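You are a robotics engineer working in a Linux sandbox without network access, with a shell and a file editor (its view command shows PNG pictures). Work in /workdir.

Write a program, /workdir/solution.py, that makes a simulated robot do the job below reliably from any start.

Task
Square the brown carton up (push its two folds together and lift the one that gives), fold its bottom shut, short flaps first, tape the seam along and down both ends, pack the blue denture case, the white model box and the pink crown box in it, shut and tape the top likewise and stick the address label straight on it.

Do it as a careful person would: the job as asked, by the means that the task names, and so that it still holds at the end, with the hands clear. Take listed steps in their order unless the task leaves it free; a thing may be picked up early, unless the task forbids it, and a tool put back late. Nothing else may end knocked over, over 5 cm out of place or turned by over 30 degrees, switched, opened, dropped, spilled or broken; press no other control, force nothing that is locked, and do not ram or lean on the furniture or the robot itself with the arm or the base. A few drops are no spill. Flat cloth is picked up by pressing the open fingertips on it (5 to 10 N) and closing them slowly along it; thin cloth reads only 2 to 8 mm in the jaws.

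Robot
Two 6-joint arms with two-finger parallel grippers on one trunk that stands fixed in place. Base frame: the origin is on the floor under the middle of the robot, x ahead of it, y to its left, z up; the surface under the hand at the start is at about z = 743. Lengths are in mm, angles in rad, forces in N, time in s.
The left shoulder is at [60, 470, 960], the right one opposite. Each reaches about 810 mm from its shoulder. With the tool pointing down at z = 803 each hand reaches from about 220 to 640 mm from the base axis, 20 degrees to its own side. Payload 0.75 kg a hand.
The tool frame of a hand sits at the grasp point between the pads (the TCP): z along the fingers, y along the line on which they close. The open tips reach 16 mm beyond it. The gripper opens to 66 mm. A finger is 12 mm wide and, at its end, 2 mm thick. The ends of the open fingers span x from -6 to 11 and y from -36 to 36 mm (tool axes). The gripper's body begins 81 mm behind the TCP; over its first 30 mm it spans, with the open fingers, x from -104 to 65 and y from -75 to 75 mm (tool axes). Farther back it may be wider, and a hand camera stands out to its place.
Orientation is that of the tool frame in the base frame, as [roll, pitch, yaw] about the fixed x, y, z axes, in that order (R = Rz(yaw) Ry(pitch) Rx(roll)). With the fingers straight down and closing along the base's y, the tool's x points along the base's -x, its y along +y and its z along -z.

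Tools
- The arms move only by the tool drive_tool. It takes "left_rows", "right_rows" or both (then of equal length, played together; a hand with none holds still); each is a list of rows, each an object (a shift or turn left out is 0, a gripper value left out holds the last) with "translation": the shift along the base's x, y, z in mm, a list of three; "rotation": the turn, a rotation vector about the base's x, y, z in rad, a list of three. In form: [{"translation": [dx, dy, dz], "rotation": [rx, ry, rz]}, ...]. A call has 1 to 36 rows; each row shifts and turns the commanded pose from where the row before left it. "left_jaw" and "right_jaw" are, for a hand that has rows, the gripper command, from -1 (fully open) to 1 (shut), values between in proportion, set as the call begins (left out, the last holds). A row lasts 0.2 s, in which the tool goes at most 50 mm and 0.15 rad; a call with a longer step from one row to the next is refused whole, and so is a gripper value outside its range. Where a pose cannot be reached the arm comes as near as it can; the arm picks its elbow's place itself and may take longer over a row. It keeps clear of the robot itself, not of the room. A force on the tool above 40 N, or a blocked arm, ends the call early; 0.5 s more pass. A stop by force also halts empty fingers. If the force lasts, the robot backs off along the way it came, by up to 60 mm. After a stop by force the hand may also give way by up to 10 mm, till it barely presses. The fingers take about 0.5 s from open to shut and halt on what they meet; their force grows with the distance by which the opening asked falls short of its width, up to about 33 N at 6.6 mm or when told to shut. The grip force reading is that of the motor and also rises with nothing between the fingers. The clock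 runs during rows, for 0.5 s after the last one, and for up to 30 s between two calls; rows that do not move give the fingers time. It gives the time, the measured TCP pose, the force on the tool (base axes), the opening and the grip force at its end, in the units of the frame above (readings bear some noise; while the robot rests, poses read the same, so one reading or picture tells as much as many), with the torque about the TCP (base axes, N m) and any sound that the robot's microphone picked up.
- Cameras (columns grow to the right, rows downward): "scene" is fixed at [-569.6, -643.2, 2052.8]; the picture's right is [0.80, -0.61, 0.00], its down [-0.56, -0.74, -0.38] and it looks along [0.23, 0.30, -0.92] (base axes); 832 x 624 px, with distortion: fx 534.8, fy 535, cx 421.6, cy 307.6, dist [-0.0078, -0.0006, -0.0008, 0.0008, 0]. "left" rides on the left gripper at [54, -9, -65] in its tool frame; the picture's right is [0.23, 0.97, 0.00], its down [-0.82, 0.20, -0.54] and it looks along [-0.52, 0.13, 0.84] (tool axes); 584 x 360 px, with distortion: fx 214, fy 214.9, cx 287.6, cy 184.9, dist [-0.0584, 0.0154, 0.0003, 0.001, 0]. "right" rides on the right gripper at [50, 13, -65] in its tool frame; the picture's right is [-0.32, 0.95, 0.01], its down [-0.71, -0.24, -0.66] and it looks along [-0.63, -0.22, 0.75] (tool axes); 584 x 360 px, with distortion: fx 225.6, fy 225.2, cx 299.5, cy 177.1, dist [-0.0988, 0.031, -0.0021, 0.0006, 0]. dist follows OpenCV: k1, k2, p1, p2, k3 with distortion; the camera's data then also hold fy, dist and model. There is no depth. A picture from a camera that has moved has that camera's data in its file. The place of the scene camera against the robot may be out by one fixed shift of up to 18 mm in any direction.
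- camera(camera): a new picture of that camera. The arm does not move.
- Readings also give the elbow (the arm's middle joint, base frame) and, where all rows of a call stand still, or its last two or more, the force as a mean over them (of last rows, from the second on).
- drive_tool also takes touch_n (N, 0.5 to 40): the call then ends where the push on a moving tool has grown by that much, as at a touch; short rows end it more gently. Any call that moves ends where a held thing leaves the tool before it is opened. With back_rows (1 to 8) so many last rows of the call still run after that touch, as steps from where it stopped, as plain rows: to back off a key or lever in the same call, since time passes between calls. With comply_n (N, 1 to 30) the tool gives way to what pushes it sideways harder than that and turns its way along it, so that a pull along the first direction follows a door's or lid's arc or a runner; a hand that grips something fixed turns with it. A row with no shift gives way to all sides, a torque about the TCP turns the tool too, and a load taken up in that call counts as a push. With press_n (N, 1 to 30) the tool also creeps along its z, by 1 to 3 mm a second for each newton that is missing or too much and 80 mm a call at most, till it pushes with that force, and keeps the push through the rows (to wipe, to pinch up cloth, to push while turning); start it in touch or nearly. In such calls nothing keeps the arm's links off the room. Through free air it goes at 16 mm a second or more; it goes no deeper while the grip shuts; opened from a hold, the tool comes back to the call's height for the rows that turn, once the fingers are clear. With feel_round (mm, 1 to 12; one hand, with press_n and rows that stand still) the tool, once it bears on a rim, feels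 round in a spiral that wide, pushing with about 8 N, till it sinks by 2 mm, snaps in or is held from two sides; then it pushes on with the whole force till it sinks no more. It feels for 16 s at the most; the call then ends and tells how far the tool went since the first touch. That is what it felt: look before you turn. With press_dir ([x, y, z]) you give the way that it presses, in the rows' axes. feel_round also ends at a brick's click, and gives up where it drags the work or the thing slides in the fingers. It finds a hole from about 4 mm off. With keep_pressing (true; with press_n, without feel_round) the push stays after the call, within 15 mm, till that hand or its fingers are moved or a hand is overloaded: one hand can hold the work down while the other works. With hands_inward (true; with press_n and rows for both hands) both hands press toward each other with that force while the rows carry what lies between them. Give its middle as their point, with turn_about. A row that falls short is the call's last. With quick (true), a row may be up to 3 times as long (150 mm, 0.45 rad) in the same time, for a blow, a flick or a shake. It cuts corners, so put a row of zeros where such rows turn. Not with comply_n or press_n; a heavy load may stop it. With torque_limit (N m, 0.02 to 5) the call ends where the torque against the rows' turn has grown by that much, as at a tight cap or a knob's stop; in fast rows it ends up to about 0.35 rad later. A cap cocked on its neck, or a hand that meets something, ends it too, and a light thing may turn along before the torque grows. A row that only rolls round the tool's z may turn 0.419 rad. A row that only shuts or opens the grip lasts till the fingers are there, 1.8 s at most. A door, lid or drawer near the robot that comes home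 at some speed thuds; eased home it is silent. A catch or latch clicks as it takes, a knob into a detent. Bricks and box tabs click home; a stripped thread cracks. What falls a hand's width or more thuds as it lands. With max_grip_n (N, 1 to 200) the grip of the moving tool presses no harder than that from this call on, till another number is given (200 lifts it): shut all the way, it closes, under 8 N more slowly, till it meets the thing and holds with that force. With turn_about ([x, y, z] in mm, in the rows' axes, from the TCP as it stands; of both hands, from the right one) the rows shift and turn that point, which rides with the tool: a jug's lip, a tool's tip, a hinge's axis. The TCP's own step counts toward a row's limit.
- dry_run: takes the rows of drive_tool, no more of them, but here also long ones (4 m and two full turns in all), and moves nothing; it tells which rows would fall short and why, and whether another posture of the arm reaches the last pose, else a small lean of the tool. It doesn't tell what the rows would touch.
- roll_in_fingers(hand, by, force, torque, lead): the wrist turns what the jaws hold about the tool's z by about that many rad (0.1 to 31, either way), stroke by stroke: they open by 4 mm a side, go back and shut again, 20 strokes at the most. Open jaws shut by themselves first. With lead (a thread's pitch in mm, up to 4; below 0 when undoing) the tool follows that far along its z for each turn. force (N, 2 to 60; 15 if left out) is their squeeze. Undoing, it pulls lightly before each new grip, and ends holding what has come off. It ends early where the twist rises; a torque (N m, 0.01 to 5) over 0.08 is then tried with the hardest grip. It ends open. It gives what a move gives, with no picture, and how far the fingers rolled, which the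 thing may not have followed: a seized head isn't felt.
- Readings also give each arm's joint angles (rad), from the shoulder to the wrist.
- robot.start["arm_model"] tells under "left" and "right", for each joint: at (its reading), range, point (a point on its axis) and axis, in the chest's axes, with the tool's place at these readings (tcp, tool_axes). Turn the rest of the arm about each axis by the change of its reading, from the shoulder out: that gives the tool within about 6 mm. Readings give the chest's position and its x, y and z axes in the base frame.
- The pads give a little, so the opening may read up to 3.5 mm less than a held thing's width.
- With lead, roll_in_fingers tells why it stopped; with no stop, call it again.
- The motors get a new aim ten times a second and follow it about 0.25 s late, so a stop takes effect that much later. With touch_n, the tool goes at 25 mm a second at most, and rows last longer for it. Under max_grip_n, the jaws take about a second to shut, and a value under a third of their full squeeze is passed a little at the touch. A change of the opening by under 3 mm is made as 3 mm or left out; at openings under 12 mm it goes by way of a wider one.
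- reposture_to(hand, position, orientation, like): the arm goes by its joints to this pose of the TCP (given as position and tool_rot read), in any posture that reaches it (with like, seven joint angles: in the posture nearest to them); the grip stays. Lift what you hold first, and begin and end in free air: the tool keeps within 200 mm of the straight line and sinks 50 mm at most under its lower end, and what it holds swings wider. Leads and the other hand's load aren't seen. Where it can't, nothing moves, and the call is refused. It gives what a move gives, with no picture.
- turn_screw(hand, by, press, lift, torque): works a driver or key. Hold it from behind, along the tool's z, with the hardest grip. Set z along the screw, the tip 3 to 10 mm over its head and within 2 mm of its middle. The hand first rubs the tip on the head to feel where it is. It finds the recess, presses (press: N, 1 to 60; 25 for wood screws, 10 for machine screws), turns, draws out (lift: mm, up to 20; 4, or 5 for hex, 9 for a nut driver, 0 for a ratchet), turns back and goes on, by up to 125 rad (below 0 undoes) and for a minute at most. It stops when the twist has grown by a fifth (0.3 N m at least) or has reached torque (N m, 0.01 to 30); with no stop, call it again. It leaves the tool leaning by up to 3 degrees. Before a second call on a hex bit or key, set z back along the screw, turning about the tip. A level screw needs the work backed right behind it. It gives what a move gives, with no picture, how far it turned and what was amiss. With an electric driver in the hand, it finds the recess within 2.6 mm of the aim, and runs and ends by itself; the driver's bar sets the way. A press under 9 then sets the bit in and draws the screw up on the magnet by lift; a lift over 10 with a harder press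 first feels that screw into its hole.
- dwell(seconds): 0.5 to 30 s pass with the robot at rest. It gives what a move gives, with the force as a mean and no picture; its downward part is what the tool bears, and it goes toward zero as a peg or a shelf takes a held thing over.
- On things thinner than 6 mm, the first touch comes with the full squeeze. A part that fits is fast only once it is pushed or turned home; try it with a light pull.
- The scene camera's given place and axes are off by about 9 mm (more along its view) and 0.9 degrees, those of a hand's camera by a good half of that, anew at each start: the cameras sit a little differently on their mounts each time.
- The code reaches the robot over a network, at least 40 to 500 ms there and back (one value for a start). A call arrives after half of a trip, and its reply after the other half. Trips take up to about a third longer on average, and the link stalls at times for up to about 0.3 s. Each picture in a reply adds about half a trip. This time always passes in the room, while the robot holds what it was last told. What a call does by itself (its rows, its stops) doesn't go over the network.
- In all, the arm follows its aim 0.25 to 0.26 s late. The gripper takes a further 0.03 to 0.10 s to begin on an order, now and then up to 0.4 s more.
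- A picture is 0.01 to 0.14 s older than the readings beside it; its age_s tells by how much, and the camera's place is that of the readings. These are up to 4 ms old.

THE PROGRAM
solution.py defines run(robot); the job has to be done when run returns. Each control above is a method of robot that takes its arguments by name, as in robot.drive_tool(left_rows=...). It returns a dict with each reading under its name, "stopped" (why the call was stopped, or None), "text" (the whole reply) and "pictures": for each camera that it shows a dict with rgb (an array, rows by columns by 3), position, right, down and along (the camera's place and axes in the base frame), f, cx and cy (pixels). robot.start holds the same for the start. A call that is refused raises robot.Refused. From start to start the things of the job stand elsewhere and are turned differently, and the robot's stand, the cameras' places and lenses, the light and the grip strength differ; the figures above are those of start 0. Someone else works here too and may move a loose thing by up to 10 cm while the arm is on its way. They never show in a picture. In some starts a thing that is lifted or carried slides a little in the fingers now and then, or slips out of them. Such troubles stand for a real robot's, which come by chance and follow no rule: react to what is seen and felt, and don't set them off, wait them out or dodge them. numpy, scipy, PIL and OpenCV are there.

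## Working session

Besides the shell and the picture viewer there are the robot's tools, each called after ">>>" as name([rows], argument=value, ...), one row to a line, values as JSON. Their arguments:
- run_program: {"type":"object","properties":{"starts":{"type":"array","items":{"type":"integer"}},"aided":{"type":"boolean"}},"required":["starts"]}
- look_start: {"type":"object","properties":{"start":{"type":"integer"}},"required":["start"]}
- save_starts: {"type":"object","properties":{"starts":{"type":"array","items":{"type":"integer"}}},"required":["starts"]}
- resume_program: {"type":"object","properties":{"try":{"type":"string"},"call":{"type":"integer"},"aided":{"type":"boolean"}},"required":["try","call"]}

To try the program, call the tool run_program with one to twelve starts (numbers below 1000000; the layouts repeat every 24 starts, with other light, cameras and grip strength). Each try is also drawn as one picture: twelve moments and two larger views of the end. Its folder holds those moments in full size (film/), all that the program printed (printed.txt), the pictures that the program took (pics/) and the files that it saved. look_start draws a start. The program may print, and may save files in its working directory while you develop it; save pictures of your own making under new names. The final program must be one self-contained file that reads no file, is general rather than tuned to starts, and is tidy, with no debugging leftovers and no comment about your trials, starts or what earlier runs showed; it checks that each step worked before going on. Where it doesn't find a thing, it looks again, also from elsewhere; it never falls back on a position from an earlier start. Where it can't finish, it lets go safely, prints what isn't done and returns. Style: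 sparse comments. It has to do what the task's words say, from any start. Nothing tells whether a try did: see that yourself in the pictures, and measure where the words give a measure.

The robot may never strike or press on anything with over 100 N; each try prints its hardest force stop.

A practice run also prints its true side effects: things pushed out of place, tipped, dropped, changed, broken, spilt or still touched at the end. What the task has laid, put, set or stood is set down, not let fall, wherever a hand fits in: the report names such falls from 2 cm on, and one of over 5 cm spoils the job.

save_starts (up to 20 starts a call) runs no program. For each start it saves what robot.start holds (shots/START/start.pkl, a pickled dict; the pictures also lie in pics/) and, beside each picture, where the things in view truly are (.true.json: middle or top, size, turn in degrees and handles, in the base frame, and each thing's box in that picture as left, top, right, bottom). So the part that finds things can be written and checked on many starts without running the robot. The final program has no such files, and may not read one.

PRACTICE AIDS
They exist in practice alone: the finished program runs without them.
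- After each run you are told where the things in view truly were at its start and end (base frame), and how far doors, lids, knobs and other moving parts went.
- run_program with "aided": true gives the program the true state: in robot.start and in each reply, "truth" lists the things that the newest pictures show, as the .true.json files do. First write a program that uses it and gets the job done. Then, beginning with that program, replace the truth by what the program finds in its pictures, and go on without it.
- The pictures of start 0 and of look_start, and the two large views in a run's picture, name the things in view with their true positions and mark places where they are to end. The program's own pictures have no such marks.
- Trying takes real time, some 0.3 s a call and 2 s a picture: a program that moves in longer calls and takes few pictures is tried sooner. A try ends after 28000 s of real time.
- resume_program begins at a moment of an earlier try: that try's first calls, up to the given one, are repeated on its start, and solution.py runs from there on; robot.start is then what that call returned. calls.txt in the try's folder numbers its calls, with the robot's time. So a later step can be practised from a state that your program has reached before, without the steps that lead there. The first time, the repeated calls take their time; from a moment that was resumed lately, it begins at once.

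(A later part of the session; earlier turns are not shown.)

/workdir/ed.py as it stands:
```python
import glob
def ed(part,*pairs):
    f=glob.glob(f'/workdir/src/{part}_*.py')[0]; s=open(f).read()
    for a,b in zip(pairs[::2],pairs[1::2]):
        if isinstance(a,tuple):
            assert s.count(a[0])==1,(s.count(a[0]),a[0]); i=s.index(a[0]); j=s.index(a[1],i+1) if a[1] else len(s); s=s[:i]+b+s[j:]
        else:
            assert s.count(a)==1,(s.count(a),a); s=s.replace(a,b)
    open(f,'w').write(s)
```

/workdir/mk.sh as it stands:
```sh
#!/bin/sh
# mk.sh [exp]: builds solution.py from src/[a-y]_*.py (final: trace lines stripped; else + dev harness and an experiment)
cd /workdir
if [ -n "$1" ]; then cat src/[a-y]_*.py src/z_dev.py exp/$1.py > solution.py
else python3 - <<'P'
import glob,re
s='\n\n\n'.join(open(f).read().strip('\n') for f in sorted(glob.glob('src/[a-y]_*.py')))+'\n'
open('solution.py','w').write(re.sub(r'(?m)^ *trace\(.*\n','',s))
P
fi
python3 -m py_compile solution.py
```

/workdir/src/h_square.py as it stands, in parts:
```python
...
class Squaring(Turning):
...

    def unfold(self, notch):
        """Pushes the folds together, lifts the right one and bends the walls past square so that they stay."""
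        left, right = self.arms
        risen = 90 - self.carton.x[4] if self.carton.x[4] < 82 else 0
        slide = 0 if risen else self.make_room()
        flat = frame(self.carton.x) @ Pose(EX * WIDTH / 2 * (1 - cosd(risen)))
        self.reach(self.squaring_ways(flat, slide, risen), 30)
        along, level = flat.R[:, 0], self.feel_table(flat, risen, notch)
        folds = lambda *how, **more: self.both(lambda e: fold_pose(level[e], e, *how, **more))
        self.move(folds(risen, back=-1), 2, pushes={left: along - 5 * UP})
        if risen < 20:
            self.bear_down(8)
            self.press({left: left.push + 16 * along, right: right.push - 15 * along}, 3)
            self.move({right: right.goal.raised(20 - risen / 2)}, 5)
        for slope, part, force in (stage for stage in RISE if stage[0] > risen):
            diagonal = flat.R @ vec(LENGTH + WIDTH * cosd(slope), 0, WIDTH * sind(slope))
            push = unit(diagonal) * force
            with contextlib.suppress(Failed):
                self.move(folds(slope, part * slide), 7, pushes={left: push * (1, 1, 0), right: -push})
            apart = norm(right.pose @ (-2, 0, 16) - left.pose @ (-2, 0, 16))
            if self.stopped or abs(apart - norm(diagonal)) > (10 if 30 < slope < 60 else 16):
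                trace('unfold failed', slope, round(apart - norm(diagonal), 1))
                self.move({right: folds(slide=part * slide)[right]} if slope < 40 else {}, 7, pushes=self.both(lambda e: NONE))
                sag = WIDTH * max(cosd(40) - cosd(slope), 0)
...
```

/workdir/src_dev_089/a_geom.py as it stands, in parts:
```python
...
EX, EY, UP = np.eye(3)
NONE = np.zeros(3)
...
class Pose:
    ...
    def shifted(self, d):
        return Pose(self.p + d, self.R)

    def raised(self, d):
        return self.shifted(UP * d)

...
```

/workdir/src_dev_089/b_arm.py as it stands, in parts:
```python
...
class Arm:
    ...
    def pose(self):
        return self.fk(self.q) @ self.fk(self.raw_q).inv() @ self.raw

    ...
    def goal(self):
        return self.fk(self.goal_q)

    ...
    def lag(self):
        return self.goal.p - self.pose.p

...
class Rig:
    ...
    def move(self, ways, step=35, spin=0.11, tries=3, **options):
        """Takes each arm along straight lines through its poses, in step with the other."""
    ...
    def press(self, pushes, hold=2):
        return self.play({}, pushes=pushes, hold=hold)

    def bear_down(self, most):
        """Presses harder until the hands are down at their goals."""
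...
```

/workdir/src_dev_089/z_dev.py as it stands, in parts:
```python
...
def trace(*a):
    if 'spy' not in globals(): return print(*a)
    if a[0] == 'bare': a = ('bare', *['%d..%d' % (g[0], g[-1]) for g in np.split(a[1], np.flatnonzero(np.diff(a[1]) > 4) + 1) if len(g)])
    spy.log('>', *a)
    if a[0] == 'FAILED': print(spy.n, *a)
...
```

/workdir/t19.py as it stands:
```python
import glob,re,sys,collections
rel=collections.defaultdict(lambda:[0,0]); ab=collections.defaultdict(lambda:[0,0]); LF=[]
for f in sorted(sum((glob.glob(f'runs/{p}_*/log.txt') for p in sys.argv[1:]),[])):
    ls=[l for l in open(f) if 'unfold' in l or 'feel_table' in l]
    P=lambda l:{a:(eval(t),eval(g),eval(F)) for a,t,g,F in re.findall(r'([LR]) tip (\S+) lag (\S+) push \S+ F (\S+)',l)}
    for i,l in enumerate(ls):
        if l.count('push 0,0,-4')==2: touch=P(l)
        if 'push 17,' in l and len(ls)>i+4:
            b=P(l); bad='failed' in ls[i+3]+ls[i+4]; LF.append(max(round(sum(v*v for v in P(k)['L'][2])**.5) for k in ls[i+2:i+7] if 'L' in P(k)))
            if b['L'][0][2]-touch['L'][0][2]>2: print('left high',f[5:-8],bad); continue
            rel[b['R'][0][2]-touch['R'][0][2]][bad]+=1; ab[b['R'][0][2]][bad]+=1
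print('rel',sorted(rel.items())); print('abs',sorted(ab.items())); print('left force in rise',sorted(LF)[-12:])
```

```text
truly, at the end (base frame, mm): brown carton middle [327.0, -149.0, 851.0], turned -83.0 degrees; blue denture case middle [424.0, 166.0, 755.0], turned 91.0 degrees; brown carton inside top [398.0, -140.0, 891.0], turned -83.0 degrees; white model box middle [335.0, 161.0, 757.0], turned -89.0 degrees; pink crown box middle [551.0, 151.0, 747.0], turned -74.0 degrees; address label middle [633.0, 153.0, 810.0], turned -87.0 degrees; brown carton left bottom flap middle [386.0, -41.0, 929.0], turned to 0.0 degrees (shut 90.0, open 0.0); brown carton front bottom flap middle [327.0, -149.0, 933.0], turned to 0.0 degrees (shut 90.0, open 0.0); brown carton right bottom flap middle [411.0, -243.0, 929.0], turned to -0.0 degrees (shut 90.0, open 0.0); brown carton left wall middle [386.0, -41.0, 851.0], turned to 88.4 degrees (shut 90.0, open 0.0); brown carton back bottom flap middle [470.0, -135.0, 933.0], turned to 0.0 degrees (shut 90.0, open 0.0); brown carton right wall middle [411.0, -243.0, 851.0], turned to 88.4 degrees (shut 90.0, open 0.0); brown carton back wall middle [470.0, -135.0, 851.0], turned to 91.6 degrees (shut 90.0, open 0.0); brown carton left top flap middle [386.0, -41.0, 774.0], turned to 0.0 degrees (shut 90.0, open 0.0); brown carton front top flap middle [327.0, -149.0, 770.0], turned to 0.7 degrees (shut 90.0, open 0.0); brown carton right top flap middle [411.0, -243.0, 774.0], turned to -0.0 degrees (shut 90.0, open 0.0)
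truly, parts that move: brown carton front bottom flap turns from 90 (shut) to 0 (open) degrees: 0 at the start, 0 to 0 on the way, 0 at the end; brown carton left bottom flap turns from 90 (shut) to 0 (open) degrees: 0 at the start, 0 to 0 on the way, 0 at the end; brown carton back bottom flap turns from 90 (shut) to 0 (open) degrees: 0 at the start, 0 to 0 on the way, 0 at the end; brown carton right bottom flap turns from 90 (shut) to 0 (open) degrees: -0 at the start, -0 to -0 on the way, -0 at the end; brown carton left wall turns from 90 (shut) to 0 (open) degrees: 2 at the start, 2 to 135 on the way, 88.4 at the end; brown carton back wall turns from 90 (shut) to 0 (open) degrees: 178 at the start, 45 to 178 on the way, 91.6 at the end; brown carton right wall turns from 90 (shut) to 0 (open) degrees: 2 at the start, 2 to 135 on the way, 88.4 at the end; brown carton left top flap turns from 90 (shut) to 0 (open) degrees: 0 at the start, 0 to 0 on the way, 0 at the end

start 47: the program ran to its end; ended at 387 s after 202 calls; force stops 0; side effects: none; picture: runs/093_start47/film.png
truly, at the start (base frame, mm): brown carton middle [443.0, -69.0, 736.0], turned -93.0 degrees; blue denture case middle [424.0, 167.0, 755.0], turned 91.0 degrees; brown carton inside top [403.0, -67.0, 808.0], turned -93.0 degrees; white model box middle [335.0, 161.0, 757.0], turned -89.0 degrees; pink crown box middle [551.0, 152.0, 747.0], turned -74.0 degrees; address label middle [633.0, 154.0, 810.0], turned -87.0 degrees; new pink lower denture middle [464.0, 368.0, 744.0], turned -130.0 degrees; brown carton left bottom flap middle [367.0, -34.0, 743.0], turned to 0.0 degrees (shut 90.0, open 0.0); brown carton front bottom flap middle [362.0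, -64.0, 736.0], turned to 0.0 degrees (shut 90.0, open 0.0); brown carton left wall middle [445.0, -39.0, 743.0], turned to 2.0 degrees (shut 90.0, open 0.0); brown carton back bottom flap middle [354.0, -204.0, 745.0], turned to 0.0 degrees (shut 90.0, open 0.0); brass thumb nut middle [536.0, 462.0, 849.0], turned -86.0 degrees; label feeder middle [659.0, 155.0, 772.0], turned -87.0 degrees; brown carton left top flap middle [522.0, -43.0, 743.0], turned to 0.0 degrees (shut 90.0, open 0.0); brown carton back wall middle [435.0, -209.0, 745.0], turned to 178.0 degrees (shut 90.0, open 0.0); blue upper cast middle [479.0, 507.0, 827.0], turned -86.0 degrees
truly, at the end (base frame, mm): brown carton middle [325.0, -151.0, 851.0], turned -83.0 degrees; blue denture case middle [424.0, 167.0, 755.0], turned 91.0 degrees; brown carton inside top [396.0, -142.0, 891.0], turned -83.0 degrees; white model box middle [335.0, 161.0, 757.0], turned -89.0 degrees; pink crown box middle [551.0, 152.0, 747.0], turned -74.0 degrees; address label middle [633.0, 154.0, 810.0], turned -87.0 degrees; brown carton left bottom flap middle [384.0, -42.0, 929.0], turned to 0.0 degrees (shut 90.0, open 0.0); brown carton front bottom flap middle [325.0, -151.0, 933.0], turned to 0.0 degrees (shut 90.0, open 0.0); brown carton right bottom flap middle [409.0, -244.0, 929.0], turned to -0.0 degrees (shut 90.0, open 0.0); brown carton left wall middle [384.0, -42.0, 851.0], turned to 88.8 degrees (shut 90.0, open 0.0); brown carton back bottom flap middle [468.0, -136.0, 933.0], turned to 0.0 degrees (shut 90.0, open 0.0); brown carton right wall middle [409.0, -244.0, 851.0], turned to 88.8 degrees (shut 90.0, open 0.0); brown carton back wall middle [468.0, -136.0, 851.0], turned to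 91.2 degrees (shut 90.0, open 0.0); brown carton left top flap middle [384.0, -42.0, 774.0], turned to 0.0 degrees (shut 90.0, open 0.0); brown carton front top flap middle [325.0, -151.0, 770.0], turned to 0.1 degrees (shut 90.0, open 0.0); brown carton right top flap middle [409.0, -244.0, 774.0], turned to -0.0 degrees (shut 90.0, open 0.0)
truly, parts that move: brown carton left bottom flap turns from 90 (shut) to 0 (open) degrees: 0 at the start, 0 to 0 on the way, 0 at the end; brown carton front bottom flap turns from 90 (shut) to 0 (open) degrees: 0 at the start, 0 to 0 on the way, 0 at the end; brown carton left wall turns from 90 (shut) to 0 (open) degrees: 2 at the start, 2 to 135 on the way, 88.8 at the end; brown carton back bottom flap turns from 90 (shut) to 0 (open) degrees: 0 at the start, 0 to 0 on the way, 0 at the end; brown carton left top flap turns from 90 (shut) to 0 (open) degrees: 0 at the start, 0 to 0 on the way, 0 at the end; brown carton back wall turns from 90 (shut) to 0 (open) degrees: 178 at the start, 45 to 178 on the way, 91.2 at the end; brown carton front top flap turns from 90 (shut) to 0 (open) degrees: 0 at the start, 0 to 0.1 on the way, 0.1 at the end; brown carton back top flap turns from 90 (shut) to 0 (open) degrees: 0 at the start, 0 to 0 on the way, 0 at the end

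start 74: the program ran to its end; ended at 400 s after 200 calls; force stops 0; side effects: none; picture: runs/093_start74/film.png
truly, at the start (base frame, mm): brown carton middle [392.0, 21.0, 734.0], turned -68.0 degrees; blue denture case middle [333.0, 179.0, 753.0], turned -154.0 degrees; brown carton inside top [355.0, 6.0, 806.0], turned -68.0 degrees; white model box middle [402.0, 317.0, 754.0], turned 158.0 degrees; pink crown box middle [442.0, 241.0, 744.0], turned 8.0 degrees; address label middle [517.0, 247.0, 807.0], turned -84.0 degrees; brown carton front bottom flap middle [317.0, -10.0, 734.0], turned to 0.0 degrees (shut 90.0, open 0.0); brown carton left bottom flap middle [309.0, 19.0, 740.0], turned to 0.0 degrees (shut 90.0, open 0.0); brown carton back bottom flap middle [370.0, -139.0, 743.0], turned to 0.0 degrees (shut 90.0, open 0.0); brown carton left wall middle [381.0, 49.0, 740.0], turned to 2.0 degrees (shut 90.0, open 0.0); brown carton back wall middle [445.0, -108.0, 743.0], turned to 178.0 degrees (shut 90.0, open 0.0); brown carton right bottom flap middle [385.0, -166.0, 736.0], turned to -0.0 degrees (shut 90.0, open 0.0); brown carton right wall middle [457.0, -136.0, 736.0], turned to 2.0 degrees (shut 90.0, open 0.0); brown carton left top flap middle [452.0, 78.0, 740.0], turned to 0.0 degrees (shut 90.0, open 0.0); brass thumb nut middle [447.0, 530.0, 849.0], turned -109.0 degrees; brown carton front top flap middle [467.0, 52.0, 734.0], turned to 0.0 degrees (shut 90.0, open 0.0)
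truly, at the end (base frame, mm): brown carton middle [325.0, -130.0, 849.0], turned -83.0 degrees; blue denture case middle [333.0, 179.0, 753.0], turned -154.0 degrees; brown carton inside top [396.0, -121.0, 888.0], turned -83.0 degrees; white model box middle [402.0, 317.0, 754.0], turned 158.0 degrees; address label middle [517.0, 247.0, 807.0], turned -84.0 degrees; brown carton left bottom flap middle [383.0, -21.0, 926.0], turned to 0.0 degrees (shut 90.0, open 0.0); brown carton front bottom flap middle [325.0, -130.0, 930.0], turned to 0.0 degrees (shut 90.0, open 0.0); brown carton right bottom flap middle [409.0, -223.0, 926.0], turned to -0.0 degrees (shut 90.0, open 0.0); brown carton left wall middle [383.0, -21.0, 849.0], turned to 88.7 degrees (shut 90.0, open 0.0); brown carton back bottom flap middle [468.0, -115.0, 930.0], turned to 0.0 degrees (shut 90.0, open 0.0); brown carton right wall middle [410.0, -223.0, 849.0], turned to 88.7 degrees (shut 90.0, open 0.0); brown carton back wall middle [468.0, -115.0, 849.0], turned to 91.3 degrees (shut 90.0, open 0.0); brown carton left top flap middle [383.0, -21.0, 771.0], turned to 0.0 degrees (shut 90.0, open 0.0); brown carton right top flap middle [409.0, -223.0, 771.0], turned to -0.0 degrees (shut 90.0, open 0.0); brown carton front top flap middle [325.0, -130.0, 767.0], turned to 0.7 degrees (shut 90.0, open 0.0); brown carton back top flap middle [467.0, -115.0, 767.0], turned to 0.8 degrees (shut 90.0, open 0.0)
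truly, parts that move: brown carton front bottom flap turns from 90 (shut) to 0 (open) degrees: 0 at the start, 0 to 0 on the way, 0 at the end; brown carton left bottom flap turns from 90 (shut) to 0 (open) degrees: 0 at the start, 0 to 0 on the way, 0 at the end; brown carton back bottom flap turns from 90 (shut) to 0 (open) degrees: 0 at the start, 0 to 0 on the way, 0 at the end; brown carton left wall turns from 90 (shut) to 0 (open) degrees: 2 at the start, 2 to 135 on the way, 88.7 at the end; brown carton back wall turns from 90 (shut) to 0 (open) degrees: 178 at the start, 45 to 178 on the way, 91.3 at the end; brown carton right bottom flap turns from 90 (shut) to 0 (open) degrees: -0 at the start, -0 to -0 on the way, -0 at the end; brown carton right wall turns from 90 (shut) to 0 (open) degrees: 2 at the start, 2 to 135 on the way, 88.7 at the end; brown carton left top flap turns from 90 (shut) to 0 (open) degrees: 0 at the start, 0 to 0 on the way, 0 at the end

start 75: the program ran to its end; ended at 413 s after 205 calls; force stops 0; side effects: none; picture: runs/093_start75/film.png
truly, at the start (base frame, mm): brown carton middle [384.0, -32.0, 743.0], turned -72.0 degrees; blue denture case middle [373.0, 136.0, 761.0], turned 132.0 degrees; brown carton inside top [347.0, -44.0, 815.0], turned -72.0 degrees; white model box middle [559.0, 181.0, 765.0], turned -59.0 degrees; pink crown box middle [458.0, 172.0, 754.0], turned 147.0 degrees; address label middle [696.0, 163.0, 816.0], turned -87.0 degrees; brown carton front bottom flap middle [307.0, -57.0, 743.0], turned to 0.0 degrees (shut 90.0, open 0.0); brown carton back bottom flap middle [351.0, -190.0, 752.0], turned to 0.0 degrees (shut 90.0, open 0.0); brown carton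 left bottom flap middle [301.0, -28.0, 749.0], turned to 0.0 degrees (shut 90.0, open 0.0); brown carton back wall middle [428.0, -164.0, 752.0], turned to 178.0 degrees (shut 90.0, open 0.0); brown carton left wall middle [375.0, -3.0, 749.0], turned to 2.0 degrees (shut 90.0, open 0.0); brown carton left top flap middle [448.0, 21.0, 749.0], turned to 0.0 degrees (shut 90.0, open 0.0); brown carton front top flap middle [461.0, -6.0, 743.0], turned to 0.0 degrees (shut 90.0, open 0.0); brown carton back top flap middle [506.0, -139.0, 752.0], turned to 0.0 degrees (shut 90.0, open 0.0); red tape gun middle [449.0, -366.0, 770.0], turned 13.0 degrees; blue upper cast middle [569.0, 527.0, 833.0], turned -91.0 degrees
truly, at the end (base frame, mm): brown carton middle [308.0, -126.0, 858.0], turned -79.0 degrees; blue denture case middle [373.0, 136.0, 761.0], turned 132.0 degrees; brown carton inside top [379.0, -113.0, 897.0], turned -79.0 degrees; white model box middle [559.0, 181.0, 765.0], turned -59.0 degrees; address label middle [696.0, 163.0, 816.0], turned -87.0 degrees; brown carton left bottom flap middle [361.0, -17.0, 935.0], turned to 0.0 degrees (shut 90.0, open 0.0); brown carton front bottom flap middle [308.0, -126.0, 939.0], turned to 0.1 degrees (shut 90.0, open 0.0); brown carton right bottom flap middle [398.0, -218.0, 935.0], turned to -0.0 degrees (shut 90.0, open 0.0); brown carton left wall middle [361.0, -17.0, 858.0], turned to 85.9 degrees (shut 90.0, open 0.0); brown carton back bottom flap middle [451.0, -109.0, 939.0], turned to 0.0 degrees (shut 90.0, open 0.0); brown carton right wall middle [398.0, -218.0, 858.0], turned to 85.9 degrees (shut 90.0, open 0.0); brown carton back wall middle [451.0, -109.0, 858.0], turned to 94.1 degrees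 (shut 90.0, open 0.0); brown carton left top flap middle [361.0, -17.0, 780.0], turned to 0.0 degrees (shut 90.0, open 0.0); brown carton front top flap middle [308.0, -126.0, 776.0], turned to 0.3 degrees (shut 90.0, open 0.0); brown carton right top flap middle [398.0, -218.0, 780.0], turned to 0.1 degrees (shut 90.0, open 0.0); brown carton back top flap middle [451.0, -109.0, 776.0], turned to 0.0 degrees (shut 90.0, open 0.0)
truly, parts that move: brown carton front bottom flap turns from 90 (shut) to 0 (open) degrees: 0 at the start, 0 to 0.1 on the way, 0.1 at the end; brown carton back bottom flap turns from 90 (shut) to 0 (open) degrees: 0 at the start, 0 to 0 on the way, 0 at the end; brown carton left bottom flap turns from 90 (shut) to 0 (open) degrees: 0 at the start, 0 to 0 on the way, 0 at the end; brown carton back wall turns from 90 (shut) to 0 (open) degrees: 178 at the start, 45 to 178 on the way, 94.1 at the end; brown carton left wall turns from 90 (shut) to 0 (open) degrees: 2 at the start, 2 to 135 on the way, 85.9 at the end; brown carton left top flap turns from 90 (shut) to 0 (open) degrees: 0 at the start, 0 to 0 on the way, 0 at the end; brown carton front top flap turns from 90 (shut) to 0 (open) degrees: 0 at the start, 0 to 0.3 on the way, 0.3 at the end; brown carton back top flap turns from 90 (shut) to 0 (open) degrees: 0 at the start, 0 to 0 on the way, 0 at the end

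start 69: the program ran to its end; ended at 421 s after 213 calls; force stops 0; side effects: none; picture: runs/093_start69/film.png
truly, at the start (base frame, mm): brown carton middle [381.0, 22.0, 742.0], turned -83.0 degrees; blue denture case middle [352.0, 198.0, 758.0], turned -76.0 degrees; brown carton inside top [341.0, 17.0, 813.0], turned -83.0 degrees; white model box middle [481.0, 266.0, 762.0], turned -61.0 degrees; pink crown box middle [438.0, 197.0, 752.0], turned -176.0 degrees; address label middle [633.0, 148.0, 815.0], turned -113.0 degrees; brown carton back wall middle [397.0, -117.0, 751.0], turned to 178.0 degrees (shut 90.0, open 0.0); brown carton back bottom flap middle [317.0, -126.0, 751.0], turned to 0.0 degrees (shut 90.0, open 0.0); brown carton front bottom flap middle [300.0, 12.0, 742.0], turned to 0.0 degrees (shut 90.0, open 0.0); brown carton left wall middle [377.0, 52.0, 748.0], turned to 2.0 degrees (shut 90.0, open 0.0); brown carton left bottom flap middle [300.0, 43.0, 748.0], turned to 0.0 degrees (shut 90.0, open 0.0); brown carton right bottom flap middle [324.0, -156.0, 744.0], turned to -0.0 degrees (shut 90.0, open 0.0); brown carton back top flap middle [478.0, -107.0, 751.0], turned to 0.0 degrees (shut 90.0, open 0.0); brown carton front top flap middle [461.0, 32.0, 742.0], turned to 0.0 degrees (shut 90.0, open 0.0); brown carton left top flap middle [454.0, 61.0, 748.0], turned to 0.0 degrees (shut 90.0, open 0.0); brass thumb nut middle [532.0, 488.0, 854.0], turned -147.0 degrees
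truly, at the end (base frame, mm): brown carton middle [332.0, -132.0, 856.0], turned -80.0 degrees; blue denture case middle [352.0, 198.0, 758.0], turned -76.0 degrees; brown carton inside top [402.0, -120.0, 896.0], turned -80.0 degrees; white model box middle [481.0, 266.0, 762.0], turned -61.0 degrees; pink crown box middle [438.0, 197.0, 752.0], turned -176.0 degrees; address label middle [633.0, 148.0, 815.0], turned -113.0 degrees; brown carton left bottom flap middle [384.0, -18.0, 934.0], turned to 0.0 degrees (shut 90.0, open 0.0); brown carton front bottom flap middle [332.0, -132.0, 938.0], turned to 0.0 degrees (shut 90.0, open 0.0); brown carton right bottom flap middle [420.0, -219.0, 934.0], turned to -0.0 degrees (shut 90.0, open 0.0); brown carton left wall middle [384.0, -18.0, 856.0], turned to 91.0 degrees (shut 90.0, open 0.0); brown carton back bottom flap middle [473.0, -104.0, 938.0], turned to 0.0 degrees (shut 90.0, open 0.0); brown carton right wall middle [420.0, -219.0, 856.0], turned to 91.0 degrees (shut 90.0, open 0.0); brown carton back wall middle [473.0, -104.0, 856.0], turned to 89.0 degrees (shut 90.0, open 0.0); brown carton left top flap middle [384.0, -18.0, 779.0], turned to 0.0 degrees (shut 90.0, open 0.0); brown carton front top flap middle [332.0, -132.0, 775.0], turned to 1.0 degrees (shut 90.0, open 0.0); brown carton right top flap middle [420.0, -219.0, 779.0], turned to -0.0 degrees (shut 90.0, open 0.0)
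truly, parts that move: brown carton back wall turns from 90 (shut) to 0 (open) degrees: 178 at the start, 45 to 178 on the way, 89 at the end; brown carton back bottom flap turns from 90 (shut) to 0 (open) degrees: 0 at the start, 0 to 0 on the way, 0 at the end; brown carton front bottom flap turns from 90 (shut) to 0 (open) degrees: 0 at the start, 0 to 0 on the way, 0 at the end; brown carton left wall turns from 90 (shut) to 0 (open) degrees: 2 at the start, 2 to 135 on the way, 91 at the end; brown carton left bottom flap turns from 90 (shut) to 0 (open) degrees: 0 at the start, 0 to 0 on the way, 0 at the end; brown carton right bottom flap turns from 90 (shut) to 0 (open) degrees: -0 at the start, -0 to -0 on the way, -0 at the end; brown carton back top flap turns from 90 (shut) to 0 (open) degrees: 0 at the start, 0 to 0.5 on the way, 0.5 at the end; brown carton front top flap turns from 90 (shut) to 0 (open) degrees: 0 at the start, 0 to 1 on the way, 1 at the end

start 28: the program ran to its end; ended at 458 s after 225 calls; force stops 0; side effects: none; picture: runs/093_start28/film.png
truly, at the start (base frame, mm): brown carton middle [492.0, -49.0, 743.0], turned -86.0 degrees; blue denture case middle [521.0, 254.0, 760.0], turned -46.0 degrees; brown carton inside top [452.0, -52.0, 815.0], turned -86.0 degrees; white model box middle [466.0, 149.0, 764.0], turned 103.0 degrees; pink crown box middle [558.0, 80.0, 754.0], turned -131.0 degrees; address label middle [661.0, 187.0, 817.0], turned -86.0 degrees; brown carton left bottom flap middle [412.0, -25.0, 750.0], turned to 0.0 degrees (shut 90.0, open 0.0); brown carton front bottom flap middle [410.0, -55.0, 743.0], turned to 0.0 degrees (shut 90.0, open 0.0); brown carton back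 bottom flap middle [420.0, -194.0, 752.0], turned to 0.0 degrees (shut 90.0, open 0.0); brown carton left wall middle [490.0, -19.0, 750.0], turned to 2.0 degrees (shut 90.0, open 0.0); brown carton right bottom flap middle [426.0, -224.0, 746.0], turned to -0.0 degrees (shut 90.0, open 0.0); new pink lower denture middle [516.0, 360.0, 752.0], turned -41.0 degrees; brown carton back wall middle [501.0, -189.0, 752.0], turned to 178.0 degrees (shut 90.0, open 0.0); brown carton right wall middle [503.0, -219.0, 746.0], turned to 2.0 degrees (shut 90.0, open 0.0); blue upper cast middle [526.0, 508.0, 841.0], turned -40.0 degrees; brown carton left top flap middle [567.0, -14.0, 750.0], turned to 0.0 degrees (shut 90.0, open 0.0)
truly, at the end (base frame, mm): brown carton middle [348.0, -146.0, 858.0], turned -82.0 degrees; blue denture case middle [521.0, 254.0, 760.0], turned -46.0 degrees; brown carton inside top [419.0, -136.0, 898.0], turned -82.0 degrees; white model box middle [466.0, 149.0, 764.0], turned 103.0 degrees; pink crown box middle [558.0, 80.0, 754.0], turned -131.0 degrees; address label middle [661.0, 187.0, 817.0], turned -86.0 degrees; brown carton left bottom flap middle [404.0, -39.0, 936.0], turned to 0.0 degrees (shut 90.0, open 0.0); brown carton front bottom flap middle [348.0, -146.0, 939.0], turned to 0.0 degrees (shut 90.0, open 0.0); brown carton right bottom flap middle [434.0, -241.0, 936.0], turned to -0.1 degrees (shut 90.0, open 0.0); brown carton left wall middle [404.0, -39.0, 858.0], turned to 86.8 degrees (shut 90.0, open 0.0); brown carton back bottom flap middle [491.0, -133.0, 939.0], turned to 0.1 degrees (shut 90.0, open 0.0); brown carton right wall middle [434.0, -240.0, 858.0], turned to 86.8 degrees (shut 90.0, open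 0.0); brown carton back wall middle [491.0, -133.0, 858.0], turned to 93.2 degrees (shut 90.0, open 0.0); brown carton left top flap middle [404.0, -39.0, 781.0], turned to 0.0 degrees (shut 90.0, open 0.0); brown carton front top flap middle [348.0, -146.0, 777.0], turned to 0.6 degrees (shut 90.0, open 0.0); brown carton right top flap middle [434.0, -241.0, 781.0], turned to -0.1 degrees (shut 90.0, open 0.0)
truly, parts that move: brown carton left bottom flap turns from 90 (shut) to 0 (open) degrees: 0 at the start, 0 to 0 on the way, 0 at the end; brown carton front bottom flap turns from 90 (shut) to 0 (open) degrees: 0 at the start, 0 to 0 on the way, 0 at the end; brown carton back bottom flap turns from 90 (shut) to 0 (open) degrees: 0 at the start, 0 to 0.1 on the way, 0.1 at the end; brown carton left wall turns from 90 (shut) to 0 (open) degrees: 2 at the start, 2 to 135 on the way, 86.8 at the end; brown carton right bottom flap turns from 90 (shut) to 0 (open) degrees: -0 at the start, -0.1 to -0 on the way, -0.1 at the end; brown carton back wall turns from 90 (shut) to 0 (open) degrees: 178 at the start, 45 to 178 on the way, 93.2 at the end; brown carton right wall turns from 90 (shut) to 0 (open) degrees: 2 at the start, 2 to 135 on the way, 86.8 at the end; brown carton left top flap turns from 90 (shut) to 0 (open) degrees: 0 at the start, 0 to 0 on the way, 0 at the end

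start 36: the program ran to its end; ended at 385 s after 203 calls; force stops 0; side effects: none; picture: runs/093_start36/film.png
truly, at the start (base frame, mm): brown carton middle [368.0, -175.0, 743.0], turned -96.0 degrees; blue denture case middle [336.0, 65.0, 761.0], turned 77.0 degrees; brown carton inside top [329.0, -171.0, 815.0], turned -96.0 degrees; white model box middle [419.0, 30.0, 764.0], turned -26.0 degrees; pink crown box middle [536.0, -181.0, 754.0], turned -62.0 degrees; address label middle [528.0, -30.0, 817.0], turned -87.0 degrees; brown carton back wall middle [353.0, -314.0, 752.0], turned to 178.0 degrees (shut 90.0, open 0.0); brown carton back top flap middle [434.0, -323.0, 752.0], turned to 0.0 degrees (shut 90.0, open 0.0); brown carton back bottom flap middle [272.0, -305.0, 752.0], turned to 0.0 degrees (shut 90.0, open 0.0); brown carton front top flap middle [449.0, -184.0, 743.0], turned to 0.0 degrees (shut 90.0, open 0.0); brown carton left wall middle [371.0, -145.0, 749.0], turned to 2.0 degrees (shut 90.0, open 0.0); brown carton front bottom flap middle [287.0, -166.0, 743.0], turned to 0.0 degrees (shut 90.0, open 0.0); brown carton left top flap middle [448.0, -154.0, 749.0], turned to 0.0 degrees (shut 90.0, open 0.0); brown carton left bottom flap middle [294.0, -137.0, 749.0], turned to 0.0 degrees (shut 90.0, open 0.0); red tape gun middle [436.0, -565.0, 770.0], turned -19.0 degrees; blue felt cone middle [239.0, -567.0, 758.0], turned 79.0 degrees
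truly, at the end (base frame, mm): brown carton middle [307.0, -168.0, 858.0], turned -83.0 degrees; blue denture case middle [336.0, 65.0, 761.0], turned 77.0 degrees; brown carton inside top [378.0, -159.0, 897.0], turned -83.0 degrees; white model box middle [419.0, 30.0, 764.0], turned -26.0 degrees; pink crown box middle [536.0, -181.0, 754.0], turned -62.0 degrees; address label middle [528.0, -30.0, 817.0], turned -87.0 degrees; brown carton left bottom flap middle [366.0, -60.0, 935.0], turned to 0.0 degrees (shut 90.0, open 0.0); brown carton front bottom flap middle [307.0, -168.0, 939.0], turned to 0.0 degrees (shut 90.0, open 0.0); brown carton right bottom flap middle [391.0, -262.0, 935.0], turned to -0.0 degrees (shut 90.0, open 0.0); brown carton left wall middle [366.0, -60.0, 858.0], turned to 88.7 degrees (shut 90.0, open 0.0); brown carton back bottom flap middle [450.0, -153.0, 939.0], turned to 0.0 degrees (shut 90.0, open 0.0); brown carton right wall middle [391.0, -262.0, 858.0], turned to 88.7 degrees (shut 90.0, open 0.0); brown carton back wall middle [450.0, -153.0, 858.0], turned to 91.3 degrees (shut 90.0, open 0.0); brown carton left top flap middle [366.0, -60.0, 780.0], turned to 0.0 degrees (shut 90.0, open 0.0); brown carton front top flap middle [307.0, -168.0, 777.0], turned to 0.4 degrees (shut 90.0, open 0.0); brown carton right top flap middle [391.0, -262.0, 780.0], turned to -0.0 degrees (shut 90.0, open 0.0)
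truly, parts that move: brown carton back wall turns from 90 (shut) to 0 (open) degrees: 178 at the start, 45 to 178 on the way, 91.3 at the end; brown carton back top flap turns from 90 (shut) to 0 (open) degrees: 0 at the start, 0 to 0 on the way, 0 at the end; brown carton back bottom flap turns from 90 (shut) to 0 (open) degrees: 0 at the start, 0 to 0 on the way, 0 at the end; brown carton front top flap turns from 90 (shut) to 0 (open) degrees: 0 at the start, 0 to 0.4 on the way, 0.4 at the end; brown carton left wall turns from 90 (shut) to 0 (open) degrees: 2 at the start, 2 to 135 on the way, 88.7 at the end; brown carton front bottom flap turns from 90 (shut) to 0 (open) degrees: 0 at the start, 0 to 0 on the way, 0 at the end; brown carton left top flap turns from 90 (shut) to 0 (open) degrees: 0 at the start, 0 to 0 on the way, 0 at the end; brown carton left bottom flap turns from 90 (shut) to 0 (open) degrees: 0 at the start, 0 to 0 on the way, 0 at the end
```

```bash
cd /workdir; export OMP_NUM_THREADS=1; ./tr.sh 093 all 'unfold|trouble|FAILED|again' | grep -v '^##' | cut -c1-200; python3 t19.py 093; grep -n -i 'stop' runs/093_start113/log.txt | cut -c1-250; ./mk.sh; cp solution.py final_094.py; grep -c trace solution.py; cat src/y_job.py
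```

```text
156 unfold failed 36 15.3
196 unfold failed 36 14.9
167 unfold failed 36 14.7
193 unfold failed 36 14.8
154 unfold failed 36 16.0
rel [(0, [0, 3]), (1, [0, 2]), (2, [3, 0]), (3, [4, 0]), (4, [5, 0])]
abs [(1, [0, 1]), (2, [0, 2]), (3, [1, 1]), (5, [3, 1]), (6, [6, 0]), (7, [2, 0])]
left force in rise [20, 22, 22, 22, 22, 23, 24, 24, 29, 29, 34, 34]
34:#156    stopped in row 4 (left hand): the force on the tool passed its limit at 40 N (the readings are from after the stop); the commanded pose is now the measured one
1

# ---------------------------------------------------------------- the job

class Job(Squaring, Folding, Taping, Packing, Labelling):
    def packing_spots(self, arm, reach):
        def cost(placed, yaw):
            gaps = [norm(placed(rim_points(104, 74)) - box.x[:3], axis=-1).min(1) for box in self.boxes]
            return (self.room_cost(placed, yaw, 5) + ((distance(arm, placed(NONE)[:, 0]) - reach) / 14) ** 2
                    + sum(beyond(-gap, -100, 20) for gap in gaps))
        return (spot for spot in self.spots(cost, YAWS[::2]) if distance(arm, spot.p) < 585)

    def work_margin(self, rim):
        return min([self.margin(ways, 'carton') for ways in self.folding_ways(rim)]
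                   + [self.margin(ways, 'carton', self.gun.name) for ways in self.taping_ways(rim)])

    def clear_space(self):
        """Moves aside a box that leaves the carton no spot within easy reach of both hands."""
        margin = lambda spot: min(self.work_margin(spot.raised(HEIGHT + FLAP)), self.standing_room(spot) - 20,
                                  self.landing_room(spot, 34), self.lifting_margin(self.carton.turned(spot), spot) + 10)
        for _ in range(3):
            boxes = {box.name: self.things.pop(box.name) for box in self.boxes}
            best, cleared = choose(self.work_spots(), margin, 18, 30)
            self.things.update(boxes)
            if choose(self.work_spots(), margin, 13, 30)[1] >= min(cleared - 5, 13):
                return
            wanted = [Block(best @ Pose(10 * EY), (LENGTH + 100, WIDTH + 20, 200))]
            box = choose(sorted(self.boxes, key=lambda b: wanted[0].distance(b.x[:3])), lambda b: self.plan_fetching(b)[0][0], 4)[0]
            taker = min(self.arms, key=lambda arm: distance(arm, box.x[:3]))
            if not self.attempt(lambda: self.move_box(box, taker, wanted, lambda spot: wanted[0].distance(spot.p) - 70)):
                self.recover(box)

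    def turn(self, spots, later):
        for gap, play in zip((CLAMP, 26, 46, CLAMP), (18, 45, 70, 70)):
            if self.carton.x[4] > SKEW and self.carton.lying:
                self.square()
            self.slide_for(self.turning_spots, lambda spot: 3 * self.lifting_margin(self.carton, spot), (play, 0))
            if self.turn_over(spots(), later, gap):
                return
        raise Failed('the carton does not turn over')

    def stand_on_top(self):
        self.turn(self.work_spots, lambda spot: self.work_margin(spot.raised(HEIGHT + FLAP)) / 2)

    def lay_on_side(self):
        self.turn(lambda: self.turning_spots(flaps=45), lambda spot: self.plan_turn(self.carton.turned(spot), spot)[1])

    def stand_upright(self):
        def fetching(blocks):
            lying, self.things['carton'] = self.things['carton'], blocks
            margins = [self.plan_fetching(box)[0][0] for box in self.boxes]
            self.things['carton'] = lying
            return vec(*margins)

        def later(spot):
            upright, margin = self.carton.turned(spot), self.standing_room(spot) - 12
            return margin if margin < 0 else min(margin, 10 + min(fetching(upright.blocks(upright.x)) - unhindered))

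        unhindered = fetching([])
        self.turn(lambda: itertools.chain(itertools.islice(self.packing_spots(self.left, 565), 12),
                                          self.packing_spots(self.right, 415)), later)

    def keep_in_reach(self):
        """Slides the carton to where both hands can fold, tape and label it."""
        def margin(spot):
            rim = spot.raised(self.carton.rim.p[2] - self.floor)
            return min(self.work_margin(rim), 2 * self.plan_label(rim)[1] + 2 if self.packed else 99)
        self.slide_for(self.work_spots, margin, (6, 2, 0))

    def finish(self):
        """Puts down what the hands still hold and takes them clear."""
        if len(self.right.load) and not self.in_hand:
            self.put_gun_away()
        for box in self.boxes:
            self.put_back(box)
        for arm in self.arms:
            self.attempt(lambda: self.station(arm))
        self.attempt(lambda: self.jaws(dict.fromkeys(self.free_arms(), OPEN)))


def run(robot):
    job = Job(robot)
    stages = [('find the things', job.survey), ('square the carton up', job.clear_space, job.square),
              ('fold the bottom shut', job.stand_on_top, job.keep_in_reach, job.fold_flaps), ('tape the bottom', job.keep_in_reach, job.tape),
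              ('pack the three things', job.lay_on_side, job.stand_upright, job.pack),
              ('fold the top shut', job.keep_in_reach, job.fold_flaps), ('tape the top', job.keep_in_reach, job.tape),
              ('stick the label on', job.stick_label)]
    try:
        while stages:
            for step in stages[0][1:]:
                step()
            del stages[0]
    except (Failed, robot.Refused) as trouble:
        print(f'Stopped: {trouble}. Not done: {", ".join(stage[0] for stage in stages)}.')
    job.finish()
```

```bash
cd /workdir && export OMP_NUM_THREADS=1; python3 t19.py 082 083 089 091 092 093 | tail -3; grep -l 'unfold failed' runs/093*/log.txt; for s in 113 115; do grep -E 'feel_table|unfold:15(2[7-9]|3[01])|failed' runs/093_start$s/log.txt | sed -E 's/L tip.* R tip/R tip/' | cut -c1-170 | head -32; done; grep -n trace solution.py
```

```text
rel [(0, [0, 3]), (1, [2, 2]), (2, [11, 0]), (3, [14, 0]), (4, [28, 0]), (5, [7, 4]), (6, [0, 5]), (7, [1, 3])]
abs [(1, [0, 1]), (2, [0, 2]), (3, [3, 1]), (4, [5, 0]), (5, [9, 1]), (6, [21, 0]), (7, [16, 4]), (8, [5, 2]), (9, [2, 2]), (10, [1, 3]), (11, [1, 1])]
left force in rise [24, 25, 25, 25, 26, 26, 26, 28, 29, 29, 34, 34]
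runs/093_start113/log.txt
runs/093_start115/log.txt
runs/093_start28/log.txt
#143 feel_table:1508 R tip 180,1,22 lag 1,-1,0 push 0,0,0 F -0,2,2 w30
#144 feel_table:1509 R tip 180,-1,20 lag 1,1,2 push 0,0,0 F 0,6,-4 w30
#145 feel_table:1509 R tip 180,-1,21 lag 1,1,1 push 0,0,0 F 0,7,-5 w30
#146 feel_table:1509 R tip 181,-0,23 lag 0,0,-1 push 0,0,0 F -1,-1,-3 w30
#147 feel_table:1510 R tip 181,-2,1 lag -0,2,-0 push 0,0,-4 F -2,-7,9 w30
#148 feel_table:1514 R tip 182,0,4 lag -1,-0,1 push 0,0,0 F 1,-1,-4 w30
#149 feel_table:1515 R tip 181,-1,6 lag -0,1,-1 push 0,0,0 F 2,7,-4 w30
#150 feel_table:1515 R tip 181,0,7 lag 0,-0,-2 push 0,0,0 F 1,-1,2 w30
#151 feel_table:1515 R tip 181,-1,4 lag 1,1,1 push 0,0,0 F -1,-6,4 w30
#152 unfold:1527 R tip 176,-2,4 lag -3,2,1 push 0,0,0 F 1,3,-1 w30
#153 unfold:1530 R tip 174,-6,1 lag -0,5,4 push -15,-0,0 F 20,-0,2 w30
#154 unfold:1531 R tip 173,-3,21 lag 0,3,4 push -15,-0,0 F 19,7,-6 w30
#156 > unfold failed 36 15.3
#183 feel_table:1508 R tip 181,-2,20 lag 0,2,2 push 0,0,0 F 1,1,2 w30
#184 feel_table:1509 R tip 180,1,22 lag 1,-1,-0 push 0,0,0 F 0,-2,-2 w30
#185 feel_table:1509 R tip 181,-0,21 lag 1,0,2 push 0,0,0 F 1,7,-4 w30
#186 feel_table:1509 R tip 181,-1,22 lag 0,1,0 push 0,0,0 F 1,7,-4 w30
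#187 feel_table:1510 R tip 181,-4,2 lag -0,4,-1 push 0,0,-4 F 0,-4,8 w29
#188 feel_table:1514 R tip 182,-2,5 lag -0,2,-1 push 0,0,0 F -0,-1,-4 w30
#189 feel_table:1515 R tip 183,3,6 lag -1,-3,-1 push 0,0,0 F -0,-5,2 w30
#190 feel_table:1515 R tip 180,0,4 lag 1,-0,0 push 0,0,0 F 0,-6,2 w30
#191 feel_table:1515 R tip 180,-3,2 lag 2,3,2 push 0,0,0 F 2,7,-6 w30
#192 unfold:1527 R tip 174,-4,3 lag -0,3,2 push 0,0,0 F 2,3,-5 w30
#193 unfold:1530 R tip 172,-3,2 lag 2,3,3 push -15,0,0 F 20,4,-3 w30
#194 unfold:1531 R tip 171,-3,22 lag 2,3,3 push -15,0,0 F 19,4,-4 w30
#196 > unfold failed 36 14.9
#207 feel_table:1508 R tip 182,-0,22 lag -1,0,-0 push 0,0,0 F -1,2,3 w30
#208 feel_table:1509 L tip -182,-0,17 lag 1,0,0 push 0,0,0 F -8,-3,2 w30
#209 feel_table:1509 R tip 182,-1,21 lag -1,1,1 push 0,0,0 F 1,4,-2 w30
#210 feel_table:1509 R tip 182,-0,20 lag -1,0,2 push 0,0,0 F 0,6,-4 w30
#211 feel_table:1510 R tip 181,-4,2 lag -0,4,-1 push 0,0,-4 F 2,-12,18 w29
#212 feel_table:1514 R tip 181,-1,3 lag 1,1,3 push 0,0,0 F -0,-1,-4 w30
#153 feel_table:1508 R tip 180,-1,21 lag 1,1,1 push 0,0,0 F -1,1,3 w30
#154 feel_table:1509 R tip 182,-1,20 lag -0,1,2 push 0,0,0 F -1,7,-4 w30
#155 feel_table:1509 R tip 181,-0,22 lag 0,0,0 push 0,0,0 F -1,-0,-5 w30
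#156 feel_table:1510 R tip 182,-2,2 lag -1,2,-1 push 0,0,-4 F 0,-6,11 w30
#157 feel_table:1514 R tip 182,-1,4 lag -1,1,1 push 0,0,0 F -1,-2,-5 w30
#158 feel_table:1515 R tip 181,-0,6 lag 0,0,-0 push 0,0,0 F -0,8,-4 w30
#159 feel_table:1515 R tip 181,-1,6 lag -0,1,-1 push 0,0,0 F -1,6,-5 w30
#160 feel_table:1515 R tip 182,2,7 lag -1,-2,-2 push 0,0,0 F -1,-6,3 w30
#161 unfold:1527 R tip 175,4,7 lag -2,-4,-1 push 0,0,0 F 1,-2,1 w30
#162 unfold:1529 R tip 174,5,7 lag -1,-5,-2 push 0,0,-2 F 0,-1,3 w30
#163 unfold:1529 R tip 174,2,5 lag -1,-2,1 push 0,0,-4 F 1,2,2 w30
#164 unfold:1530 R tip 173,-1,3 lag 1,1,3 push -15,0,-4 F 19,3,2 w30
#165 unfold:1531 R tip 172,-0,23 lag 1,0,2 push -15,0,-4 F 18,4,-4 w30
#167 > unfold failed 36 14.7
#178 feel_table:1508 R tip 181,-1,21 lag 0,1,1 push 0,0,0 F -2,1,3 w30
#179 feel_table:1509 R tip 181,-1,20 lag 0,1,2 push 0,0,0 F -1,-5,2 w30
#180 feel_table:1509 R tip 180,-1,21 lag 1,1,1 push 0,0,0 F -1,-0,-4 w30
#181 feel_table:1509 R tip 182,0,22 lag -1,-0,0 push 0,0,0 F 1,8,-4 w30
#182 feel_table:1510 R tip 183,-2,2 lag -1,2,-1 push 0,0,-4 F -0,-6,12 w30
#183 feel_table:1514 R tip 183,-2,3 lag -2,2,2 push 0,0,0 F 0,-1,-4 w30
#184 feel_table:1515 R tip 183,2,5 lag -1,-2,-0 push 0,0,0 F -0,-2,-4 w30
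#185 feel_table:1515 R tip 182,0,5 lag -1,-0,0 push 0,0,0 F 1,7,-4 w30
#186 feel_table:1515 R tip 181,1,6 lag 1,-1,-1 push 0,0,0 F 0,-1,-3 w30
#187 unfold:1527 R tip 174,4,6 lag -1,-3,-1 push 0,0,0 F 2,5,-6 w30
#188 unfold:1529 R tip 173,3,6 lag -0,-3,-1 push 0,0,-1 F 1,4,-1 w30
#189 unfold:1529 R tip 174,1,5 lag -0,-1,-0 push 0,0,-3 F 0,1,2 w30
#190 unfold:1530 R tip 173,-2,2 lag 1,2,3 push -15,0,-3 F 20,-2,3 w30
#191 unfold:1531 R tip 172,-3,22 lag 1,2,3 push -15,0,-3 F 19,4,-4 w30
#193 > unfold failed 36 14.8
#204 feel_table:1508 R tip 181,-3,22 lag 1,3,0 push 0,0,0 F -1,2,2 w30
#205 feel_table:1509 R tip 180,0,20 lag 1,-0,2 push 0,0,0 F -1,-6,2 w30
#206 feel_table:1509 R tip 180,-0,20 lag 1,0,2 push 0,0,0 F 0,8,-4 w30
760:    return points[(np.bincount(point, norm(miss, axis=1) < 1) >= 3) & (np.trace(doubt, axis1=1, axis2=2) < 60)]
```

```bash
cd /workdir && sed -n 255,370p src/b_arm.py
```

```text
    def route(self, arm, goal):
        """A chain of postures to the goal that stays clear of the things and of the other arm."""
        things = self.obstacles(arm)
        ends = [arm.goal_q, goal]
        at_ends = arm.gaps(ends, things)

        def free(qs):
            need = np.minimum((at_ends - 3 + 40 * cdist(qs, ends)).min(1), 18)
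            return (arm.gaps(qs, things) > need).all() and min(map(arm.room, qs)) > -0.1

        if free(between(*ends, 2)):
            return ends
        random = np.random.default_rng(0)
        nodes = [arm.ik(arm.fk(q).ahead(-back).raised(up), q)
                 for q in ends for back, up in ((0, 70), (0, 160), (70, 0), (70, 90))]
        nodes += [q - vec(0, up, 0, 0, 0, 0) for q in ends + [sum(ends) / 2] for up in (0.15, 0.4)]
        for spread in (0, 0.25, 0.6):
            nodes += [q + spread * (random.normal(size=6) - vec(0, 1, 0, 0, 0, 0)) for q in np.linspace(*ends, 25) if spread]
            usable = ends + [q for q in nodes if free([q])]
            cost, sound = cdist(usable, usable, w=vec(4, 4, 3, 1, 1, 0.5)) + 0.2, set()
            while (before := shortest_path(cost, indices=0, return_predecessors=True)[1])[1] >= 0:
                chain = [1]
                while chain[0]:
                    chain.insert(0, before[chain[0]])
                for i, j in zip(chain, chain[1:]):
                    if (i, j) not in sound and not free(between(usable[i], usable[j], 2)):
                        cost[i, j] = cost[j, i] = np.inf
                        break
                    sound.add((i, j))
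                else:
                    return [usable[i] for i in chain]
        raise Failed(f'no free way for the {arm.name} arm')

    def hop(self, arm, q, splits=3):
        """Takes the arm to a posture by its joints, which also works with a straight wrist or elbow."""
        start = arm.goal_q
        want = arm.want(q, NONE)
        aim = arm.fk(want)
        try:
            reply = self.robot.reposture_to(hand=arm.name, position=aim.p.tolist(),
                                            orientation=Rotation.from_matrix(aim.R).as_euler('xyz').tolist(),
                                            like=np.insert(want * arm.signs, 2, 0).tolist())
        except self.robot.Refused:
            arm.goal_q = start
            if not splits:
                return self.play({arm: between(start, q)})
            return self.hop(arm, (start + q) / 2, splits - 1) and self.hop(arm, q, splits - 1)
        arm.aim, arm.adrift = aim, False
        return self.note(reply, [arm])

    def go(self, arm, goal, gap=None):
        """Takes an arm through free air to a posture."""
        gaps = {} if gap in (None, arm.gap) else {arm: gap}
        arm.gap = gaps.get(arm, arm.gap)
        for _ in range(3):
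            chain = self.route(arm, goal)
            track = chain[:1] + [q for a, b in zip(chain, chain[1:]) for q in between(a, b)]
            for straight, group in itertools.groupby(zip(track, track[1:]), lambda s: any(abs(q[4]) < 0.2 or q[2] < 0.28 for q in s)):
                part = [b for _, b in group]
                if straight:
                    stops = [q for q in part[:-1] if any(np.allclose(q, c) for c in chain)] + part[-1:]
                    through = (not gaps or self.jaws(gaps)) and all(self.hop(arm, q) for q in stops)
                else:
                    through = self.play({arm: part}, pushes={arm: NONE}, gaps=gaps, hold=3 * (bool(gaps) and len(part) < 4))
                gaps = {}
                if not through:
                    break
            if not self.stopped and (arm.adrift or norm(arm.lag) > 15):
                self.hop(arm, goal, 0)
            if norm(arm.pose.p - arm.fk(goal).p) < 25 and abs(arm.q - goal).max() < 0.8 and not self.stopped:
                return
        raise Failed(f'the {arm.name} arm was held up on its way')

    def reach(self, ways, gap=None):
        """Takes each arm to the first of its poses, in a posture that suits the others."""
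        plans = {arm: arm.plan(poses) for arm, poses in ways.items()}
        for arm, (_, track) in plans.items():
            if min(map(arm.room, track)) < -0.03:
                raise Failed(f'the work is out of reach of the {arm.name} arm')
        for arm, (_, track) in plans.items():
            self.go(arm, track[0], gap)

    def lift(self, height, *arms):
        """Raises the hands, and draws them back where they would get out of reach."""
        ways = {}
        for arm in arms or self.arms:
            options = [arm.goal.shifted(height * (UP + k * unit(arm.shoulder - arm.goal.p) * (1, 1, 0))) for k in (0, 0.3, 0.6)]
            options = [arm.ik(pose, arm.goal_q) for pose in options] + [arm.goal_q - vec(0, height / 400, 0, 0, 0, 0)]
            ways[arm] = arm.fk(max(options, key=lambda q: min(arm.room(q), q[4] * np.sign(arm.goal_q[4]) - 0.12, 0.03)))
        self.move(ways, 20, pushes=dict.fromkeys(ways, NONE))

    def back_off(self):
        """Stops pushing, parts empty fingers and raises the hands from wherever they have got to."""
        for arm in self.arms:
            arm.goal_q, arm.trim = arm.q, np.zeros(6)
        for arm in self.free_arms():
            arm.unload()
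        self.play({}, pushes=dict.fromkeys(self.arms, NONE), hold=3, gaps={arm: max(arm.gap, 40) for arm in self.free_arms()})
        self.lift(110)

    def settle(self, *arms, within=1.2, tries=3):
        for _ in range(tries):
            off = [a for a in arms if norm(a.lag) > within or a.pose.angle_to(a.goal) > 0.01 * within]
            if not off:
                break
            for arm in off:
                arm.correct()
            self.play({a: [a.goal_q] for a in off})

    def jaws(self, gaps, hold=3, **options):
        return self.play({}, gaps=gaps, hold=hold, **options)

    def press(self, pushes, hold=2):
        return self.play({}, pushes=pushes, hold=hold)
```

```bash
cd /workdir && export OMP_NUM_THREADS=1 && grep -n 'bear_down' src/*.py && python3 - <<'EOF'
from ed import ed
ed('h',
"""        self.move(folds(risen, back=-1), 2, pushes={left: along - 5 * UP})
        if risen < 20:
            self.bear_down(8)
            self.press({left: left.push + 16 * along, right: right.push - 15 * along}, 3)
            self.move({right: right.goal.raised(20 - risen / 2)}, 5)
""",
"""        if risen < 20:
            self.press_folds(folds(risen, back=-1), along)
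            self.move({right: right.goal.raised(20 - risen / 2)}, 5)
        else:
            self.move(folds(risen, back=-1), 2, pushes={left: along - 2 * UP})
""",
"""    def unfold(self, notch):
""",
'''    def press_folds(self, folds, along):
        """Presses the folds together, and sets on again if a hand has slid up or down."""
        (left, right), rise = self.arms, 0
        for again in range(4):
            aims = {left: folds[left], right: folds[right].raised(rise)}
            if again:
                self.move({arm: aim.shifted(-9 * arm.side * along) for arm, aim in aims.items()}, 4, pushes={left: -4 * UP, right: NONE})
            self.move(aims, 2, pushes={left: along - 5 * UP})
            self.bear_down(8, left)
            self.press({left: left.push + 16 * along, right: -15 * along}, 3)
            low = folds[right].p[2] - right.pose.p[2] - 0.4
            trace('fold height', round(low, 1), round(left.lag[2], 1))
            if abs(low) < 1.3 and left.lag[2] > -2.5:
                return
            rise += 0.7 * low

    def unfold(self, notch):
''')
EOF
```

```text
src/b_arm.py:371:    def bear_down(self, most):
src/h_square.py:97:            self.bear_down(8)
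src/i_fold.py:41:        self.bear_down(9)
src/i_fold.py:71:        self.bear_down(10)
```

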